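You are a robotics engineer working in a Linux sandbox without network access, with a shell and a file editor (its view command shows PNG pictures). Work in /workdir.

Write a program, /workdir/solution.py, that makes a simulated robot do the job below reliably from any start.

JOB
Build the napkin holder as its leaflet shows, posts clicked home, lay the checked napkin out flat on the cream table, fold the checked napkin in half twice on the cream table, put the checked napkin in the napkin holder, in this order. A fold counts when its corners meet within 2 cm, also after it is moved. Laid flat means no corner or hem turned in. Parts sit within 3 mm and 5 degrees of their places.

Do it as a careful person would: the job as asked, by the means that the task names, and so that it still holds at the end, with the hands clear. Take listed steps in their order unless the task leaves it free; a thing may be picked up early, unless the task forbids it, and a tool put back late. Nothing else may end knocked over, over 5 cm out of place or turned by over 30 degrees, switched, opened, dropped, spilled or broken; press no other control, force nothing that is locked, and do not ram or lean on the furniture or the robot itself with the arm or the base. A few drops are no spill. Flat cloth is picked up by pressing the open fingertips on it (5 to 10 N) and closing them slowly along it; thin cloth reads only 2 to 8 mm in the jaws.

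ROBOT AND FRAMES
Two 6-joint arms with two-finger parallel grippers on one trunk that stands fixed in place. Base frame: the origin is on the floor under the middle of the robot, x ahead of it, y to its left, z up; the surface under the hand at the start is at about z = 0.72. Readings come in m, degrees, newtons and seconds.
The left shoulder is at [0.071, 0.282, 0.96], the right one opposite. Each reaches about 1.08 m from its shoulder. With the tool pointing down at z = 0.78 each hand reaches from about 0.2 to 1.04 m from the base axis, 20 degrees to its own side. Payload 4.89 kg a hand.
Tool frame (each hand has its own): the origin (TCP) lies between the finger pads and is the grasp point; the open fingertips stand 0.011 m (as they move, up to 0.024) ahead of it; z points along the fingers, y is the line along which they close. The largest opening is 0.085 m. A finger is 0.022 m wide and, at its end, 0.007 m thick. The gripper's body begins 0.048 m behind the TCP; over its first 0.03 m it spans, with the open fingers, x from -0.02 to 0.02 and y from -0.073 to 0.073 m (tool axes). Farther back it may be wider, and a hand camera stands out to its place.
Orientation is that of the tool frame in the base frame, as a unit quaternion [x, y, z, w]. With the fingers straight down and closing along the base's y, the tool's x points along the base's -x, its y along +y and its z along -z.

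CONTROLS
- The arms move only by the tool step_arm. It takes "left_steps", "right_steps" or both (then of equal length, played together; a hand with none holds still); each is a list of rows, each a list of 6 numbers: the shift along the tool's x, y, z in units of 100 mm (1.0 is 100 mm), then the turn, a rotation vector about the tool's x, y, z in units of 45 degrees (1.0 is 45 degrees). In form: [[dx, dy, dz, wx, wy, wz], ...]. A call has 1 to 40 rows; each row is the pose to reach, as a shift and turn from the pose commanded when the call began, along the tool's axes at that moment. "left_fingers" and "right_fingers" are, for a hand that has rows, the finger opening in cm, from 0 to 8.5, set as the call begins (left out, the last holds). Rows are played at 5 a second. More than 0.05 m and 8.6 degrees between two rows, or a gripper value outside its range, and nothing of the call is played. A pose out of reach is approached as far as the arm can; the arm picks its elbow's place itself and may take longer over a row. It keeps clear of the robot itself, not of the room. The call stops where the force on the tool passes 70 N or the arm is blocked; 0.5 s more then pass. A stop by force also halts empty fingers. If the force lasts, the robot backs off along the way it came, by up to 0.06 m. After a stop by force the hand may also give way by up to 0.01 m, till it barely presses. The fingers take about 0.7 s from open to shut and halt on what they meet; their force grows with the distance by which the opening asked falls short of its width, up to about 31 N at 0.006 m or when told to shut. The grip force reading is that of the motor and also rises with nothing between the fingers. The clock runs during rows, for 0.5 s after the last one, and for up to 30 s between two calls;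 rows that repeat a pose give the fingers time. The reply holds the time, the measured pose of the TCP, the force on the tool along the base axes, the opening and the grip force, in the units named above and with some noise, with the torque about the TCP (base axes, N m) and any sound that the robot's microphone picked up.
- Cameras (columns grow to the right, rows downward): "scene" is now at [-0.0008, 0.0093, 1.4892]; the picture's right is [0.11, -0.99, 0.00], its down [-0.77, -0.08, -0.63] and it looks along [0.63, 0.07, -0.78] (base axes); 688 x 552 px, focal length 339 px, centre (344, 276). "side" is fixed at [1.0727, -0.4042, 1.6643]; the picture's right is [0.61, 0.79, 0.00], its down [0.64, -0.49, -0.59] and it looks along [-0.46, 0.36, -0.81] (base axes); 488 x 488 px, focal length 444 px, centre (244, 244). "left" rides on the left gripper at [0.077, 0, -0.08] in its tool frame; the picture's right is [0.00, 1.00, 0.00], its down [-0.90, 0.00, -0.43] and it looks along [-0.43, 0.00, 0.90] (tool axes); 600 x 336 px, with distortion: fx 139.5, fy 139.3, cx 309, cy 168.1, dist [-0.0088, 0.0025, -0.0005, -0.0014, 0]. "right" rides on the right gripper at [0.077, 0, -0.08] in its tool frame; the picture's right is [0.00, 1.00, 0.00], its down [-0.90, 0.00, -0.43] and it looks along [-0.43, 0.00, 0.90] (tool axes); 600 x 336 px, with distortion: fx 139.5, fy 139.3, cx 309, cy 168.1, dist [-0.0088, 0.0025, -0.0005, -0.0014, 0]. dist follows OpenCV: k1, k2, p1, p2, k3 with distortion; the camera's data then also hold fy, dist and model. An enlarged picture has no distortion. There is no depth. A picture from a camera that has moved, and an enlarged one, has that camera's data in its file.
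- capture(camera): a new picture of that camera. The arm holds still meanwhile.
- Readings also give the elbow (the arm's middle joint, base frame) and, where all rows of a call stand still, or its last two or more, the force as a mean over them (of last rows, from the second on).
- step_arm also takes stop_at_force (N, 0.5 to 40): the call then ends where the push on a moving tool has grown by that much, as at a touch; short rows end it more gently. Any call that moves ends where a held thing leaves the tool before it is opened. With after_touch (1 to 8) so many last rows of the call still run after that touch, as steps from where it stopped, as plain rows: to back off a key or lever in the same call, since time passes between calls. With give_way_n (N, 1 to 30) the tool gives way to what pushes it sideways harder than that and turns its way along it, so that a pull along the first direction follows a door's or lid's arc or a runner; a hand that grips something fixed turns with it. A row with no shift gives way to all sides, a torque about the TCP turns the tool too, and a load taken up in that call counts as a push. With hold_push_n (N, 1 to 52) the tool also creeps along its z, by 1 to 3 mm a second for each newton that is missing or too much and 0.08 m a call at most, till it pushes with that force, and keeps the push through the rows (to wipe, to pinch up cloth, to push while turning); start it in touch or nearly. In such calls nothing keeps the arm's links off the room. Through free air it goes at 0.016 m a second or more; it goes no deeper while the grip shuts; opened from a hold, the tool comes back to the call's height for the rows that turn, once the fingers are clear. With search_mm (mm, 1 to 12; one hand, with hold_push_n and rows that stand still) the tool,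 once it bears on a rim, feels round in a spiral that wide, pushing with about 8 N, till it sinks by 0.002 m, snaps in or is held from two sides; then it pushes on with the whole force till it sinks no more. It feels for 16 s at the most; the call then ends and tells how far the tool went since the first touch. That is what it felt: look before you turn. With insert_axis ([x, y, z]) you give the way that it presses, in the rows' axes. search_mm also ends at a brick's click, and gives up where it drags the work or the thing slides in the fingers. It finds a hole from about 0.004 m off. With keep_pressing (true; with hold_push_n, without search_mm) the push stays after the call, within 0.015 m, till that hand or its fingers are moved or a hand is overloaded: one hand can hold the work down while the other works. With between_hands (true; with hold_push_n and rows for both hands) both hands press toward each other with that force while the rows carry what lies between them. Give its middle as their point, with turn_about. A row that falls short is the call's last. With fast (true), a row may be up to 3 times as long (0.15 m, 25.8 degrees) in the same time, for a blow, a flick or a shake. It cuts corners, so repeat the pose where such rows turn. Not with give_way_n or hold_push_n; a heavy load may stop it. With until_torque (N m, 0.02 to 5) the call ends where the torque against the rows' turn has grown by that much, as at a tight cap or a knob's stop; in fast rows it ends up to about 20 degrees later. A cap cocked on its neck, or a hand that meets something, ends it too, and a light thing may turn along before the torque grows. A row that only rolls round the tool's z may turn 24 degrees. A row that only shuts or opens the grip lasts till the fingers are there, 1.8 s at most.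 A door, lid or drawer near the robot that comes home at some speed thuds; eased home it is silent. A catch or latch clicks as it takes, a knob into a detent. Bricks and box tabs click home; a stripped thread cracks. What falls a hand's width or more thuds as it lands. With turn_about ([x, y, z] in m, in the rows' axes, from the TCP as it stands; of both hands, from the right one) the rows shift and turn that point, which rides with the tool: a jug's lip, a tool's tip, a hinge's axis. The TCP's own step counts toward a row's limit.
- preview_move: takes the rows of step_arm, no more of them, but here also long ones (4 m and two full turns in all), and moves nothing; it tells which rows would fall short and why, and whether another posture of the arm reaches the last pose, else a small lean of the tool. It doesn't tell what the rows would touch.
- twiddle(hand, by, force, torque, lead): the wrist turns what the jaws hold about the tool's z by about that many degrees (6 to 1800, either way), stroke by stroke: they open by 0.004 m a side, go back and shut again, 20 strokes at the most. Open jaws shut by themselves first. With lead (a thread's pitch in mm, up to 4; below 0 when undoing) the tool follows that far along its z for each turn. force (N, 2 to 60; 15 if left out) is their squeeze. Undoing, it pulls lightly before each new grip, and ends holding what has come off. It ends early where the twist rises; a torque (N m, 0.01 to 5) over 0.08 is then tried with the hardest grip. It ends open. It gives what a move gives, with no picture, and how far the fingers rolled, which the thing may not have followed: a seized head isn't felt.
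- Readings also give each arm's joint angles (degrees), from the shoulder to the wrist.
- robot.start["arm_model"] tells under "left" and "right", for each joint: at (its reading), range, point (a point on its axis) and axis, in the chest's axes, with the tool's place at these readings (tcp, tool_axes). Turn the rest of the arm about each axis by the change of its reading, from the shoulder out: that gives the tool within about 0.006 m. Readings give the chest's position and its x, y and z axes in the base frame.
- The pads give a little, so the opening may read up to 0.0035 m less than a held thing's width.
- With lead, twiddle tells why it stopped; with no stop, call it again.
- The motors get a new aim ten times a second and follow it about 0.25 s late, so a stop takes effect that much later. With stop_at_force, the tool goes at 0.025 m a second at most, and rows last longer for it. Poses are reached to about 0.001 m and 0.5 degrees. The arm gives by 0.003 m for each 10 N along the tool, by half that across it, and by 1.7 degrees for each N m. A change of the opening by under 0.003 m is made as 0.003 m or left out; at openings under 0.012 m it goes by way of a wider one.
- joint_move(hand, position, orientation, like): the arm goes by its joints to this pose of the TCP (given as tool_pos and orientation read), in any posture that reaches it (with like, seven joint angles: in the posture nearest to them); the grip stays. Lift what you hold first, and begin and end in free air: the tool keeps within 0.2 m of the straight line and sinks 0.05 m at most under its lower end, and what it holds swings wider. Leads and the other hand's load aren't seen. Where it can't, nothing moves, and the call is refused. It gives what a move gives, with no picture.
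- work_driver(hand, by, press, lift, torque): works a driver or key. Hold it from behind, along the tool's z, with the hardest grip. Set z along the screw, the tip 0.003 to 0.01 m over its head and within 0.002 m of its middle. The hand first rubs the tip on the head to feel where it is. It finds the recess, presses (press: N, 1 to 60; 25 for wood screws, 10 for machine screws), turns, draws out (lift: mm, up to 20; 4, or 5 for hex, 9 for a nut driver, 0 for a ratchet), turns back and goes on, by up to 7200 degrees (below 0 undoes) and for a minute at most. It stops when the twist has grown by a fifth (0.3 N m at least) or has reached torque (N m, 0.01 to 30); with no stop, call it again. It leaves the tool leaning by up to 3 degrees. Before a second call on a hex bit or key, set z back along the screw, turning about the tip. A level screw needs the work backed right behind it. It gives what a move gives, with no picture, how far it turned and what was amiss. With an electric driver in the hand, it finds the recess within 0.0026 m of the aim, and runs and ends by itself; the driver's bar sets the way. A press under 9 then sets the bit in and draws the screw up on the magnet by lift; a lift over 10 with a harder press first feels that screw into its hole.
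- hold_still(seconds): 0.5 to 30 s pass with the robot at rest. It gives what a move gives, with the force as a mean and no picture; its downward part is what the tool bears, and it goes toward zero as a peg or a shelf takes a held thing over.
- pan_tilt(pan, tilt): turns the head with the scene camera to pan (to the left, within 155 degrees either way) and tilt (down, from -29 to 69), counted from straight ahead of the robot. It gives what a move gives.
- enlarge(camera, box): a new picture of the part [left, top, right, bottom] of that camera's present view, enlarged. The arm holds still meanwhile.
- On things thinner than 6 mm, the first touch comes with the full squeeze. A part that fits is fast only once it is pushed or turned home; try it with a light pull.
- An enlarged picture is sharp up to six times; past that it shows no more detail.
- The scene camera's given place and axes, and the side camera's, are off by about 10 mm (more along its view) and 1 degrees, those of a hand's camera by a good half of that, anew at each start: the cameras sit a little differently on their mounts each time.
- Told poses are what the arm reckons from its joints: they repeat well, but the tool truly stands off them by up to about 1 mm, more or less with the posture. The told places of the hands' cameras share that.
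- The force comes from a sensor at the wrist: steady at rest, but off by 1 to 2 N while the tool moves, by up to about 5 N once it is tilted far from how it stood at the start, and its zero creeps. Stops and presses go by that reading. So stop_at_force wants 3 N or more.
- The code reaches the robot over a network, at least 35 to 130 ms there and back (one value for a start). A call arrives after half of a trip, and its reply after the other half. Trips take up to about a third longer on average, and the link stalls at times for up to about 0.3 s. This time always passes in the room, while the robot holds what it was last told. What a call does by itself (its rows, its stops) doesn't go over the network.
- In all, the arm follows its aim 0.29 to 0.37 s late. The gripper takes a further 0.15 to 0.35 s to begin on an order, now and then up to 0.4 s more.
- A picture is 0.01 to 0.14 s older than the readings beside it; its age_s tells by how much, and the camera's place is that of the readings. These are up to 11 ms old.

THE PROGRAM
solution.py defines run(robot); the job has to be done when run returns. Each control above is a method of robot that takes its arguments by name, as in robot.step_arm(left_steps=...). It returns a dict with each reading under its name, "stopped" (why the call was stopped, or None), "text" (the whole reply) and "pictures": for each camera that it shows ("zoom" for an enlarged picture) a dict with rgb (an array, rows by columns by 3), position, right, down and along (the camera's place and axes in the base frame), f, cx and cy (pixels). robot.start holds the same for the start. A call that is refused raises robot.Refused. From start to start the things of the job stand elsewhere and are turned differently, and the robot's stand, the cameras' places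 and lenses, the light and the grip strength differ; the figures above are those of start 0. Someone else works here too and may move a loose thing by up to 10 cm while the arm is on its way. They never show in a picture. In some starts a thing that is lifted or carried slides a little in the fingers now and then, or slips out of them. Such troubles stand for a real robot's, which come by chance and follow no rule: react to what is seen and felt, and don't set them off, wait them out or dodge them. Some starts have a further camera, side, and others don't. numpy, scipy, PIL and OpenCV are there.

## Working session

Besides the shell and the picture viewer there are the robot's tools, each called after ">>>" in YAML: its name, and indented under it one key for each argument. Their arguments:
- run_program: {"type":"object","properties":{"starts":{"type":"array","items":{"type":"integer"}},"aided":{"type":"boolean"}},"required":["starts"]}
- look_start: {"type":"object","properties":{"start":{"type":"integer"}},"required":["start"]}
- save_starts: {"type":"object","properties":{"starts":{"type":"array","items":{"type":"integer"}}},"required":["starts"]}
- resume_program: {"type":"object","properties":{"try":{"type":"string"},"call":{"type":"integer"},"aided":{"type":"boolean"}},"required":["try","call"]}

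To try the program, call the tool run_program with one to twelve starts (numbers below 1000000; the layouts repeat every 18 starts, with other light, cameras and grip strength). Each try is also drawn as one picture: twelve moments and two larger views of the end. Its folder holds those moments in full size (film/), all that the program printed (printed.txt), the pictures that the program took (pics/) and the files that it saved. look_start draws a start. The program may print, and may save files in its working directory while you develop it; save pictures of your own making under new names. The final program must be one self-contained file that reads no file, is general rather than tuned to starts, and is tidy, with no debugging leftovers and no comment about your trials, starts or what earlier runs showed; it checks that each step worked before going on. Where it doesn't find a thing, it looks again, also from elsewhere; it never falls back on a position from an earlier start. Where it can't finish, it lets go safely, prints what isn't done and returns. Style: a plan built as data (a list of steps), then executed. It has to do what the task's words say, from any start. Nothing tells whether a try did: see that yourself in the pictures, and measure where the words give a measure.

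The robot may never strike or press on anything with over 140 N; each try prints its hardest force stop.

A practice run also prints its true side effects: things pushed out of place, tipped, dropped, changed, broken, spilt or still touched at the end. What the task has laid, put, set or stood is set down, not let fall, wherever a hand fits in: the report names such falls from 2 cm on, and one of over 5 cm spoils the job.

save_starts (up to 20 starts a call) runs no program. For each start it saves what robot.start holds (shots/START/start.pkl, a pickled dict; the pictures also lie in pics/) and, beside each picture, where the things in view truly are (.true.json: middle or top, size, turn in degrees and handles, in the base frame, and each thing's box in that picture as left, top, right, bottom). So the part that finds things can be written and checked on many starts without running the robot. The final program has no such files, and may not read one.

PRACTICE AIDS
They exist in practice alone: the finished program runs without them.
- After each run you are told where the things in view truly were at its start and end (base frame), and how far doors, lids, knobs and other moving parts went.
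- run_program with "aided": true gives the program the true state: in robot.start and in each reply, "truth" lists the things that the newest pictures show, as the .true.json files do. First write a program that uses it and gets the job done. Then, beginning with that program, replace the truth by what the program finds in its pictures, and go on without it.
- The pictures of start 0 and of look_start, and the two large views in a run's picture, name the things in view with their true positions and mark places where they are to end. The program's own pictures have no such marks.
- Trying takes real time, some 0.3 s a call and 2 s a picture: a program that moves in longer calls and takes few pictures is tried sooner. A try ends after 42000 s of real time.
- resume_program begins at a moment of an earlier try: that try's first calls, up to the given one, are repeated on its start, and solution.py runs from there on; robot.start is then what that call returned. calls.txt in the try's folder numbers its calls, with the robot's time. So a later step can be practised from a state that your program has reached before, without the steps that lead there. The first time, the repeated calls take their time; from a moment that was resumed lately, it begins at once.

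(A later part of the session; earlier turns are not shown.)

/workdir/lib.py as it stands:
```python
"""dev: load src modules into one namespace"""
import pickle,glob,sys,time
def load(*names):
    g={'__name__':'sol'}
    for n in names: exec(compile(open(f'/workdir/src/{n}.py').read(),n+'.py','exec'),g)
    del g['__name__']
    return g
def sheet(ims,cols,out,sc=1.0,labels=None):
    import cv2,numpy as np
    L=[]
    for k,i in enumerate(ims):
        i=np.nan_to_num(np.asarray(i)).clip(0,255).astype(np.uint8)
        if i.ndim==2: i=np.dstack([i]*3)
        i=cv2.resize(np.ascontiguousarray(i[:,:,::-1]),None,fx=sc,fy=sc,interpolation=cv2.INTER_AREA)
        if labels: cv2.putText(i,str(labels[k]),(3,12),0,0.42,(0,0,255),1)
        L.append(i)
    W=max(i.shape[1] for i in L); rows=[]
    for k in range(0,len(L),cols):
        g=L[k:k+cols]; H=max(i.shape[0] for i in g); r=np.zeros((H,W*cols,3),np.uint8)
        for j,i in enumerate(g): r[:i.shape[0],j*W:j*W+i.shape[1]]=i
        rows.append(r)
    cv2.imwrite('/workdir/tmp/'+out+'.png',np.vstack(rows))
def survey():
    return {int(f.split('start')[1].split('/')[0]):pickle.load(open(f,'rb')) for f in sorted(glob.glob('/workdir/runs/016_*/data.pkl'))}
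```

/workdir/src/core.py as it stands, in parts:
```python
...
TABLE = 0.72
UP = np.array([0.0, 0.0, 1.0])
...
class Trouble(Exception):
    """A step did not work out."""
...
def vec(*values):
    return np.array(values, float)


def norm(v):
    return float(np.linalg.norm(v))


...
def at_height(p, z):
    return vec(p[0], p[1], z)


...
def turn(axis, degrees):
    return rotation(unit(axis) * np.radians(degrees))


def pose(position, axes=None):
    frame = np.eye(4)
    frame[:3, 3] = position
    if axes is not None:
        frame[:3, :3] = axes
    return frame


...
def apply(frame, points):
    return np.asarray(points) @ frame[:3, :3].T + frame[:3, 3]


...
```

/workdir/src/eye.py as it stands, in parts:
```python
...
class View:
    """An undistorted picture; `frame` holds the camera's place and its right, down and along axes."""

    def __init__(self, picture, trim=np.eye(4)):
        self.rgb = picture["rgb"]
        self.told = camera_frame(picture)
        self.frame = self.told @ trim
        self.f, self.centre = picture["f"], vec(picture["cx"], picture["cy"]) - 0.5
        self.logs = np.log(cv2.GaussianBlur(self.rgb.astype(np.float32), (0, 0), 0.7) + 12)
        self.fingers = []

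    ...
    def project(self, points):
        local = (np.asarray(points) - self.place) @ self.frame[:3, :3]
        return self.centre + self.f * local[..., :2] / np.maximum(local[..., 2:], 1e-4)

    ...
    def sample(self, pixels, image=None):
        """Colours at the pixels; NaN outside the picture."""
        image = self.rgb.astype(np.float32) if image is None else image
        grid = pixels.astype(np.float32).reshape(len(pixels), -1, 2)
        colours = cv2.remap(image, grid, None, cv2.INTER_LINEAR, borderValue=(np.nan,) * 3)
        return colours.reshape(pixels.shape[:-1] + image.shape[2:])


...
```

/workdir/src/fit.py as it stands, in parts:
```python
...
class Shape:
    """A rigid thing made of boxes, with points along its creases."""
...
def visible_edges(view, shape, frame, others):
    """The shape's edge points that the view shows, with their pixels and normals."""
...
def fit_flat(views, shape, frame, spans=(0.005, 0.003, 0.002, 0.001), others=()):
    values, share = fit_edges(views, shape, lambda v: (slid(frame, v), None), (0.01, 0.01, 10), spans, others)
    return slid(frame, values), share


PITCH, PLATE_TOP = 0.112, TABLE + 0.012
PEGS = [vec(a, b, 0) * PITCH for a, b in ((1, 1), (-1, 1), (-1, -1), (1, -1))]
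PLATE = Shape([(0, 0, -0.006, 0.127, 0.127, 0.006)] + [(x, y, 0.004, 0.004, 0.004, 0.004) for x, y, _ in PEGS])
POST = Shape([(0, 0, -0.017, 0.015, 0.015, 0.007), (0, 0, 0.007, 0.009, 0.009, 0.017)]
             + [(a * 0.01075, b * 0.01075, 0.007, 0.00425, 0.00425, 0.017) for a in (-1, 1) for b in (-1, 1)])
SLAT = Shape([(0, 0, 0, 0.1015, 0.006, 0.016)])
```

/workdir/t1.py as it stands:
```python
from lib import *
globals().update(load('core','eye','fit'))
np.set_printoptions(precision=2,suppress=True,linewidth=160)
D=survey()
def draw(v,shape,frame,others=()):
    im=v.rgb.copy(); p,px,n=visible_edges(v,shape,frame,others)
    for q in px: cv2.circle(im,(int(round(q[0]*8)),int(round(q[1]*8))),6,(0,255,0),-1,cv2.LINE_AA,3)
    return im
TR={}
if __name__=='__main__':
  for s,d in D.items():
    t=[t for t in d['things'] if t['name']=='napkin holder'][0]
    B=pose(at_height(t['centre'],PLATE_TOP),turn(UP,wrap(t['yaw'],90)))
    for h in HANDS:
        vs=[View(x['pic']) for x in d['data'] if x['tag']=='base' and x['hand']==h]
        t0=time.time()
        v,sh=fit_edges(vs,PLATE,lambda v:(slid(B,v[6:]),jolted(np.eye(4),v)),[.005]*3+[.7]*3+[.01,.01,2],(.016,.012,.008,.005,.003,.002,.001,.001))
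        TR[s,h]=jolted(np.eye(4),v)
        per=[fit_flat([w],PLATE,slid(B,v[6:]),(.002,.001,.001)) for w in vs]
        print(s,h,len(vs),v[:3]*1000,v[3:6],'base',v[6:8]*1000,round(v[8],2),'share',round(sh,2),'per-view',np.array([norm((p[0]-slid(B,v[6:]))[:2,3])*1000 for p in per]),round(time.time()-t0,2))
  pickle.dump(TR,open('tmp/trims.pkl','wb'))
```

View /workdir/tmp/a.png

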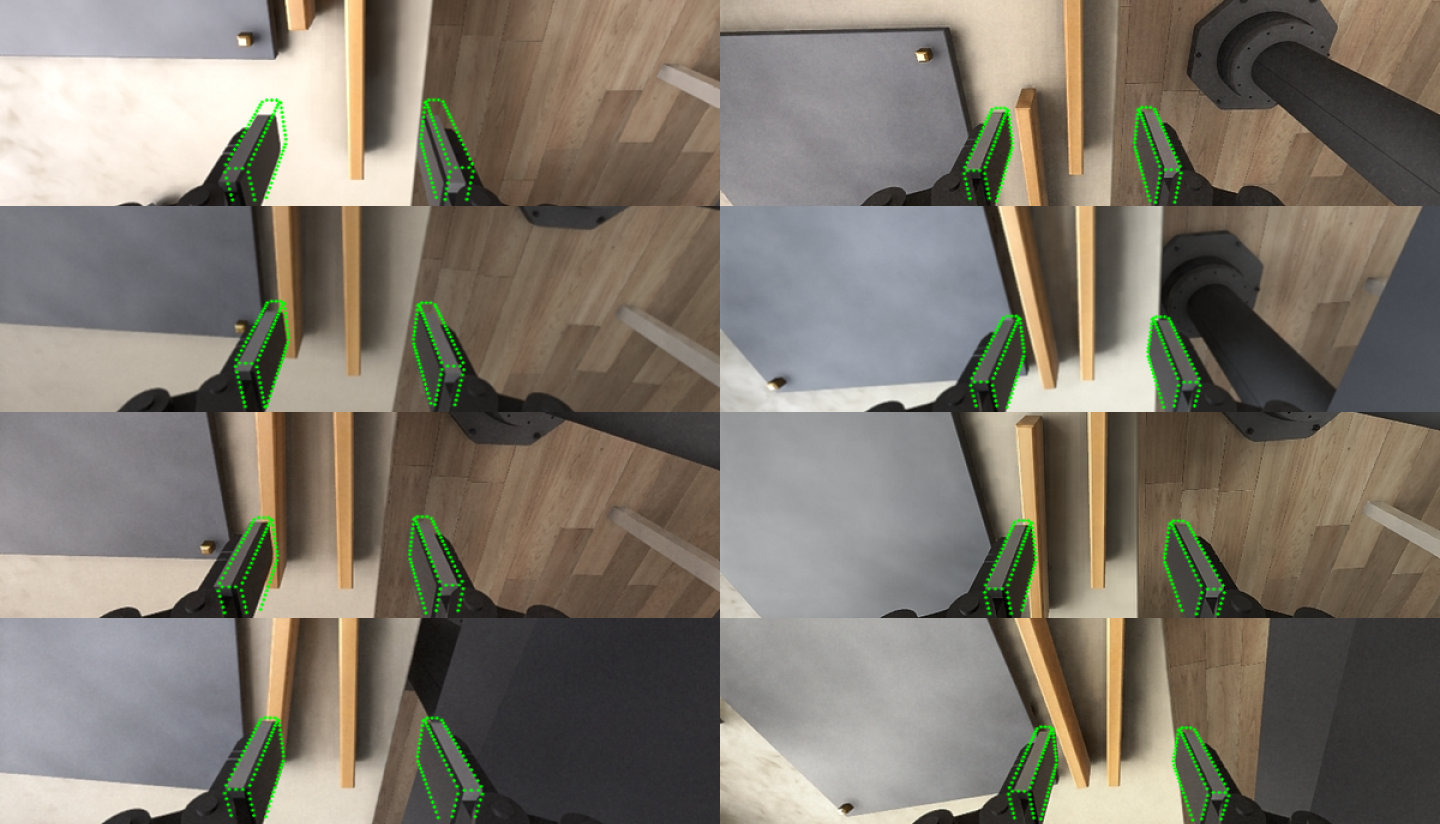

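```bash
cd /workdir; cat > t3.py <<'E'
from t1 import *
TR=pickle.load(open('tmp/trims.pkl','rb'))
rng=np.random.default_rng(0)
import collections
P=collections.defaultdict(list)
for s,d in D.items():
    B=np.array([t for t in d['things'] if t['name']=='napkin holder'][0]['centre'])
    for x in d['data']:
        if x['tag'] not in('mid','parts','post','slat'): continue
        v=View(x['pic'],TR[s,x['hand']]); 
        def col(p):
            c=v.sample(v.project(p)[None],v.logs)[0]; return c[~np.isnan(c[:,0])]
        lum=v.logs.mean(2); top=v.logs[(lum>np.percentile(lum,70))&(lum<5.5)]
        ref=np.median(top,0)
        def add(n,p):
            c=col(p)-ref
            if len(c): P[n,x['tag']=='mid'].append(np.c_[c.mean(1),c[:,0]-c[:,1],c[:,2]-c[:,1]])
        r=lambda n,*h: rng.uniform(-1,1,(n,3))*h
        add('table',at_height(B,TABLE)+vec(-.05,.2,0)+r(100,.08,.04,0))
        add('base',at_height(B,.732)+r(100,.1,.1,0))
        add('floor',at_height(B,TABLE)+vec(-.3,0,0)+r(100,.03,.4,0))
        for t in d['things']:
            c=np.array(t['centre'])
            if x['tag'] in('post','slat') and t is not x['thing']: continue
            if s==13 and t.get('tilt')==0 and t['name']=='grooved post': continue
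            if t['name']=='grooved post': add('post',c+r(40,.008,.008,.008))
            if t['name']=='oak slat': add('slat',c+r(60,.08,.003,.012)@turn(UP,t['yaw']).T)
            if t['name']=='checked napkin' and x['tag']!='post': add('napkin',c+r(60,.025,.025,0))
            if t['name']=='child t-shirt': add('shirt',c+r(60,.025,.025,0))
im=np.full((700,1400,3),255,np.uint8)
C=dict(table=(0,160,0),base=(0,0,0),floor=(160,160,160),post=(150,0,200),slat=(255,160,0),napkin=(0,0,255),shirt=(255,0,0))
for (n,m),L in sorted(P.items()):
    a=np.vstack(L); print(n,m,len(a),'l',np.percentile(a[:,0],[5,50,95]),'rg',np.percentile(a[:,1],[5,50,95]),'bg',np.percentile(a[:,2],[5,50,95]))
    for q in a[rng.permutation(len(a))[:1500]]:
        cv2.circle(im,(int(300+q[1]*400),int(350-q[2]*400)),1,C[n],-1); cv2.circle(im,(int(1050+(q[1]-q[2])*250),int(100-q[0]*250)),1,C[n],-1)
sheet([im],1,'a',0.8)
E
python3 t3.py
```

```text
base False 3997 l [-0.69 -0.48 -0.08] rg [-0.12 -0.07 -0.04] bg [0.06 0.15 0.16]
base True 800 l [-0.78 -0.44 -0.29] rg [-0.07 -0.06 -0.04] bg [0.13 0.14 0.16]
floor False 763 l [-1.53 -0.67 -0.32] rg [-0.08  0.04  0.14] bg [-0.19 -0.08  0.08]
floor True 594 l [-1.18 -0.75 -0.5 ] rg [0.04 0.1  0.14] bg [-0.13 -0.1  -0.04]
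napkin False 480 l [-1.39 -0.47 -0.01] rg [-0.32 -0.2  -0.1 ] bg [0.19 0.32 0.4 ]
napkin True 420 l [-1.21 -0.51 -0.03] rg [-0.31 -0.19 -0.11] bg [0.19 0.3  0.38]
post False 1761 l [-1.33 -0.99 -0.61] rg [0.14 0.24 0.31] bg [-0.17 -0.09  0.01]
post True 1200 l [-1.46 -0.84 -0.45] rg [0.09 0.21 0.31] bg [-0.17 -0.06  0.04]
shirt False 480 l [-1.32 -0.46 -0.28] rg [0.48 0.56 0.64] bg [0.   0.03 0.05]
shirt True 420 l [-1.12 -0.53 -0.31] rg [0.49 0.58 0.69] bg [-0.02  0.02  0.04]
slat False 3466 l [-0.58 -0.21 -0.04] rg [0.1  0.17 0.21] bg [-0.33 -0.24 -0.16]
slat True 1860 l [-1.01 -0.33 -0.04] rg [0.1  0.17 0.23] bg [-0.34 -0.26 -0.1 ]
table False 1782 l [-1.39  0.01  0.19] rg [-0.08 -0.    0.01] bg [-0.06  0.    0.06]
table True 800 l [-0.03  0.05  0.12] rg [-0.02 -0.01 -0.  ] bg [-0.    0.    0.01]
```

View /workdir/tmp/a.png

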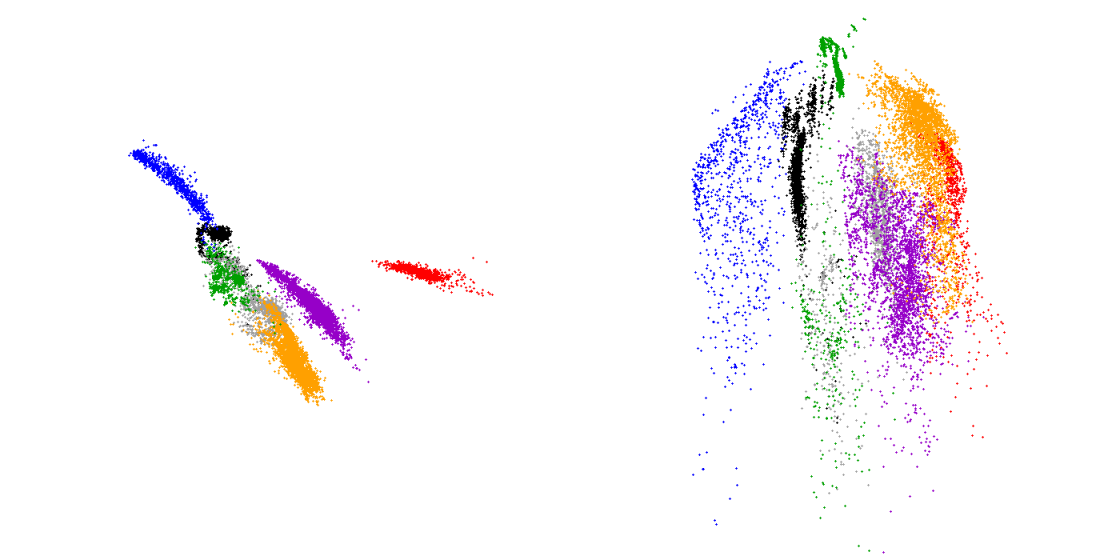

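```bash
cd /workdir; cat > src/find.py <<'E'


# ---------------------------------------------------------------- finding things

def ramp(values, zero, one):
    return np.clip((values - zero) / (one - zero), 0, 1)


def table_white(view):
    """The table's tint, taken from the brightest of what lies right below the camera."""
    colours = Plan(view.place, 0.5, 0.01).draw(view, view.logs).reshape(-1, 3)
    colours = colours[colours.max(1) < 5.55]
    white = np.median(colours[colours.sum(1) >= np.percentile(colours.sum(1), 85)], axis=0)
    return white - white.mean()


def colour_maps(view):
    """How much each pixel looks like the table, the plate, a post, a slat or the napkin."""
    red, green, blue = cv2.split(cv2.GaussianBlur(view.logs, (0, 0), 0.8) - view.white.astype(np.float32))
    warm, pink = red - blue, red + blue - 2 * green
    light = green - np.percentile(green, 90)
    return {"table": ramp(abs(warm), 0.11, 0.06) * ramp(abs(pink), 0.08, 0.04) * ramp(light, -0.9, -0.6),
            PLATE: ramp(warm, -0.07, -0.13) * ramp(warm, -0.4, -0.3) * ramp(pink, -0.04, 0),
            POST: ramp(pink, 0.02, 0.08) * ramp(pink, 0.42, 0.32) * ramp(warm, 0.02, 0.1),
            SLAT: ramp(warm, 0.15, 0.28) * ramp(pink, 0.06, 0.01),
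            "napkin": ramp(warm, -0.28, -0.38)}


class Plan:
    """A square map of a level plane; rows run along x and columns along y."""

    def __init__(self, middle, half, cell, z=TABLE):
        self.cell, self.count = cell, int(2 * half / cell)
        self.origin = vec(middle[0] - half, middle[1] - half, z)

    def places(self, cells):
        return self.origin + np.insert(np.asarray(cells, float), 2, 0, axis=-1) * self.cell

    def cells(self, places):
        return (np.asarray(places) - self.origin)[..., :2] / self.cell

    def draw(self, view, image):
        return view.sample(view.project(self.places(np.indices((self.count,) * 2).transpose(1, 2, 0))), image)


def lookup(view, mask, points, unseen):
    pixels = np.rint(view.project(points)).astype(int)
    shown = ((pixels >= 0) & (pixels < mask.shape[::-1])).all(-1)
    return np.where(shown, mask[pixels[..., 1] * shown, pixels[..., 0] * shown], unseen)


def resting(shape, axes, place):
    """The frame of the shape with these axes as it rests on the given point."""
    return pose(place - UP * (shape.corners @ axes.T)[:, 2].min(), axes)


def match_outline(view, mask, shape, axes, places, step, backdrop=None):
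    """The resting frame, over the places and all yaws, whose outline best fits the mask, and its score."""
    half = np.abs(axes) @ shape.half
    spots = [np.linspace(-h + 0.002, h - 0.002, 2 if h < 0.01 else 3 if h < 0.05 else 7) for h in half[:2]]
    inner = np.array(list(itertools.product(*spots, (0.003, 2 * half[2] - 0.003))))
    gap = 0.004 + min(half[:2]) / 6
    rim = np.array([(x, side * (half[1] + gap), 0) for x in spots[0][::2] for side in (-1, 1)]
                   + [(side * (half[0] + gap), y, 0) for y in spots[1] for side in (-1, 1)])
    best = (-1.0, None)
    for yaw in np.arange(0, 90 if abs(half[0] - half[1]) < 1e-4 else 180, step) if len(places) else ():
        spin = turn(UP, yaw)
        around = places[:, None] + rim @ spin.T
        outer = np.minimum(lookup(view, mask, around, 0.3), lookup(view, mask, around + UP * 2 * half[2], 0.3))
        if backdrop is not None:
            outer = np.maximum(outer, 1 - lookup(view, backdrop, around, 0.3))
        scores = lookup(view, mask, places[:, None] + inner @ spin.T, 0.4).mean(1) - 0.6 * outer.mean(1)
        if scores.max() > best[0]:
            best = (float(scores.max()), resting(shape, spin @ axes, places[scores.argmax()]))
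    return best


def find_plate(view):
    """The frame of the middle of the plate's top, or None."""
    maps, plan = colour_maps(view), Plan(view.place, 0.9, 0.01)
    solid = cv2.blur(np.nan_to_num(plan.draw(view, maps[PLATE])), (13, 13)) > 0.75
    places = plan.places(np.argwhere(solid))
    for _ in range(3):
        score, frame = match_outline(view, maps[PLATE], SLAB, np.eye(3), places, 5, maps["table"])
        if score < 0.3:
            break
        frame, share = fit_flat([view], PLATE, frame, (0.012, 0.008, 0.005, 0.003))
        if share > 0.4:
            return frame
        places = places[np.linalg.norm(places - frame[:3, 3], axis=1) > 0.12]
    return None


def find_table(view, holder):
    """The corners, anticlockwise, of as much of the table top as the view shows."""
    plan = Plan(holder[:3, 3], 0.9, 0.005)
    bare = ndimage.binary_opening(plan.draw(view, colour_maps(view)["table"]) > 0.5, iterations=3)
    labels, _ = ndimage.label(bare)
    near = np.linalg.norm(np.indices(bare.shape).T - plan.cells(holder[:3, 3]), axis=2).T * plan.cell < 0.22
    cells = np.argwhere(np.isin(labels, labels[near & bare])).astype(np.float32)
    if len(cells) < 1000:
        raise Trouble("the table does not show")
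    box = cv2.boxPoints(cv2.minAreaRect(cells))
    return plan.places(cv2.convexHull(box)[:, 0])


def inside(outline, points):
    """How far the points lie inside a convex outline that runs anticlockwise."""
    sides = np.roll(outline, -1, 0) - outline
    inward = np.cross(UP, sides / np.linalg.norm(sides, axis=1, keepdims=True))
    return ((np.asarray(points)[..., None, :] - outline) * inward).sum(-1).min(-1)


RESTS = {POST: [turn((0, 1, 0), 90), np.eye(3)], SLAT: [np.eye(3), turn((1, 0, 0), 90)]}
END_FOR_END = pose(vec(0, 0, 0), turn((1, 0, 0), 180))


def find_parts(view, shape, places, count, others=()):
    """Up to `count` parts of that shape resting on the places, as (frame, share of edges that match)."""
    mask, found = colour_maps(view)[shape], []

    def erase(thing, frame):
        outline = cv2.convexHull(view.project(apply(frame, thing.corners)).clip(-1e4, 1e4).astype(np.int32))
        cv2.fillConvexPoly(mask, outline, 0.15)

    for thing, frame in others:
        if thing is shape:
            erase(thing, frame)
    for _ in range(count + 2):
        places = places[lookup(view, mask, places + UP * 0.01, 0) > 0.4]
        fits = []
        for axes in RESTS[shape]:
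            score, frame = match_outline(view, mask, shape, axes, places, 10 if shape is POST else 3)
            for guess in ([frame, frame @ END_FOR_END] if shape is POST else [frame]) if score > 0.4 else ():
                fitted, share = fit_flat([view], shape, guess, others=others)
                fits.append((share + 0.5 * score, share, fitted))
        if not fits or len(found) == count:
            break
        _, share, frame = max(fits, key=lambda fit: fit[0])
        erase(shape, frame)
        if share > 0.3:
            found.append((frame, share))
    return found
E
python3 - <<'E'
s=open('/workdir/src/eye.py').read()
s=s.replace('def __init__(self, picture, trim=np.eye(4)):\n        self.rgb = picture["rgb"]','def __init__(self, picture, trim=np.eye(4), white=None):\n        self.rgb, self.white = picture["rgb"], white')
open('/workdir/src/eye.py','w').write(s)
s=open('/workdir/src/fit.py').read()
s=s.replace('PLATE = Shape([(0, 0, -0.006, 0.127, 0.127, 0.006)] +','SLAB = Shape([(0, 0, -0.006, 0.127, 0.127, 0.006)])\nPLATE = Shape([*SLAB.boxes] +')
open('/workdir/src/fit.py','w').write(s)
E
sed -i "s/load('core','eye','fit')/load('core','eye','fit','find')/" t1.py
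cat > t4.py <<'E'
from t1 import *
TR=pickle.load(open('tmp/trims.pkl','rb'))
ims=[];lab=[]
for s,d in D.items():
    B=np.array([t for t in d['things'] if t['name']=='napkin holder'][0]['centre'])
    x=d['data'][0]; v=View(x['pic']); v.white=table_white(v); t0=time.time(); H=find_plate(v)
    print(s,'white',v.white,None if H is None else (H[:2,3]-B[:2])*1000,round(time.time()-t0,2))
    if H is None: H=pose(at_height(B,PLATE_TOP))
    T=find_table(v,H); print('   ',(T[:,:2]-B[:2]).round(3).tolist())
    m=colour_maps(v); im=np.dstack([m[POST]+m[SLAT],m[SLAT]+.4*m['table']+.5*m[PLATE],m['napkin']+.5*m[PLATE]])*255
    ims.append(im); lab.append(s)
    for x in [x for x in d['data'] if x['tag']=='parts'][:1]:
        w=View(x['pic'],TR[s,'right'],v.white); pl=Plan(B,.6,.004); P=pl.places(np.argwhere(np.ones((pl.count,)*2))); P=P[inside(T,P)>0]
        t0=time.time(); im=w.rgb
        for sh,name in((POST,'grooved post'),(SLAT,'oak slat')):
            F=find_parts(w,sh,P,4); tt=np.array([t['centre'] for t in d['things'] if t['name']==name])
            print('   ',name,[(round(np.linalg.norm(tt-f[:3,3],axis=1).min()*1000,1),round(q,2)) for f,q in F],round(time.time()-t0,2))
            for f,q in F:
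                for p in visible_edges(w,sh,f,())[1]: cv2.circle(im,(int(p[0]*8),int(p[1]*8)),3,(0,255,0),-1,cv2.LINE_AA,3)
        ims.append(im); lab.append(s)
sheet(ims,4,'a',0.65,lab)
E
python3 t4.py
```

```text
0 white [ 0.06  0.01 -0.07] [-15.27   1.95] 0.08
    [[-0.235, -0.898], [0.88, -0.898], [0.88, 0.662], [-0.235, 0.662]]
    grooved post [(np.float64(2.6), 0.88), (np.float64(4.2), 0.78), (np.float64(2.0), 0.94), (np.float64(9.5), 0.4)] 0.2
    oak slat [(np.float64(2.6), 0.81), (np.float64(3.4), 0.86), (np.float64(4.4), 0.91), (np.float64(11.9), 0.44)] 1.63
11 white [ 0.08  0.01 -0.09] [5.29 3.61] 0.07
    [[-0.262, 0.654], [-0.239, -0.907], [0.888, -0.891], [0.865, 0.671]]
    grooved post [(np.float64(1.7), 0.8), (np.float64(2.9), 0.96), (np.float64(2.9), 0.86), (np.float64(2.5), 0.96)] 0.19
    oak slat [(np.float64(2.0), 0.87), (np.float64(2.9), 0.87), (np.float64(2.8), 0.95), (np.float64(2.6), 0.78)] 1.78
13 white [ 0.05  0.01 -0.06] None 0.05
    [[-0.26, 0.69], [-0.26, -0.9], [0.85, -0.9], [0.85, 0.69]]
    grooved post [(np.float64(2.2), 0.81), (np.float64(0.6), 0.8), (np.float64(1.9), 0.91), (np.float64(1.4), 0.79)] 0.19
    oak slat [(np.float64(2.9), 0.78), (np.float64(3.2), 0.96), (np.float64(2.5), 0.96), (np.float64(2.0), 0.77)] 1.42
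14 white [ 0.03  0.01 -0.04] [ 1.59 -6.85] 0.11
    [[-0.258, 0.663], [-0.258, -0.907], [0.897, -0.907], [0.897, 0.663]]
    grooved post [(np.float64(3.3), 0.97), (np.float64(2.8), 0.99), (np.float64(2.7), 0.89), (np.float64(3.1), 0.83)] 0.2
    oak slat [(np.float64(3.8), 0.97), (np.float64(2.2), 0.92), (np.float64(1.6), 0.87), (np.float64(1.6), 0.9)] 2.17
17 white [ 0.09  0.01 -0.09] [  2.44 -10.89] 0.1
    [[-0.253, -0.911], [0.897, -0.911], [0.897, 0.649], [-0.253, 0.649]]
    grooved post [(np.float64(1.3), 0.94), (np.float64(0.9), 0.88), (np.float64(2.1), 0.96), (np.float64(1.4), 0.93)] 0.19
    oak slat [(np.float64(2.9), 0.75), (np.float64(3.2), 0.9), (np.float64(1.7), 0.72), (np.float64(2.7), 0.85)] 1.6
2 white [ 0.05  0.02 -0.07] [10.59 16.24] 0.06
    [[-0.254, -0.884], [0.336, -0.884], [0.336, 0.666], [-0.254, 0.666]]
    grooved post [(np.float64(0.6), 1.0), (np.float64(2.5), 0.93), (np.float64(2.7), 0.9), (np.float64(2.7), 0.88)] 0.16
    oak slat [(np.float64(2.6), 0.78), (np.float64(1.7), 0.84), (np.float64(4.5), 0.83), (np.float64(1.9), 0.71)] 2.53
7 white [ 0.06  0.01 -0.07] [-6.81 13.37] 0.37
    [[-0.197, -0.887], [0.528, -0.887], [0.528, 0.698], [-0.197, 0.698]]
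    grooved post [(np.float64(2.8), 0.95), (np.float64(3.3), 0.88), (np.float64(1.7), 0.87), (np.float64(1.4), 0.9)] 0.22
    oak slat [(np.float64(1.9), 0.87), (np.float64(1.9), 0.7), (np.float64(2.2), 0.75), (np.float64(74.2), 0.51)] 1.44
9 white [ 0.07  0.03 -0.1 ] [-4.63 10.22] 0.09
    [[-0.245, 0.905], [-0.245, -0.89], [0.735, -0.89], [0.735, 0.905]]
    grooved post [(np.float64(1.9), 0.93), (np.float64(2.6), 0.88), (np.float64(1.6), 0.86), (np.float64(1.2), 0.81)] 0.22
    oak slat [(np.float64(0.6), 0.9), (np.float64(1.2), 0.88), (np.float64(5.4), 0.82), (np.float64(4.6), 0.8)] 1.8
```

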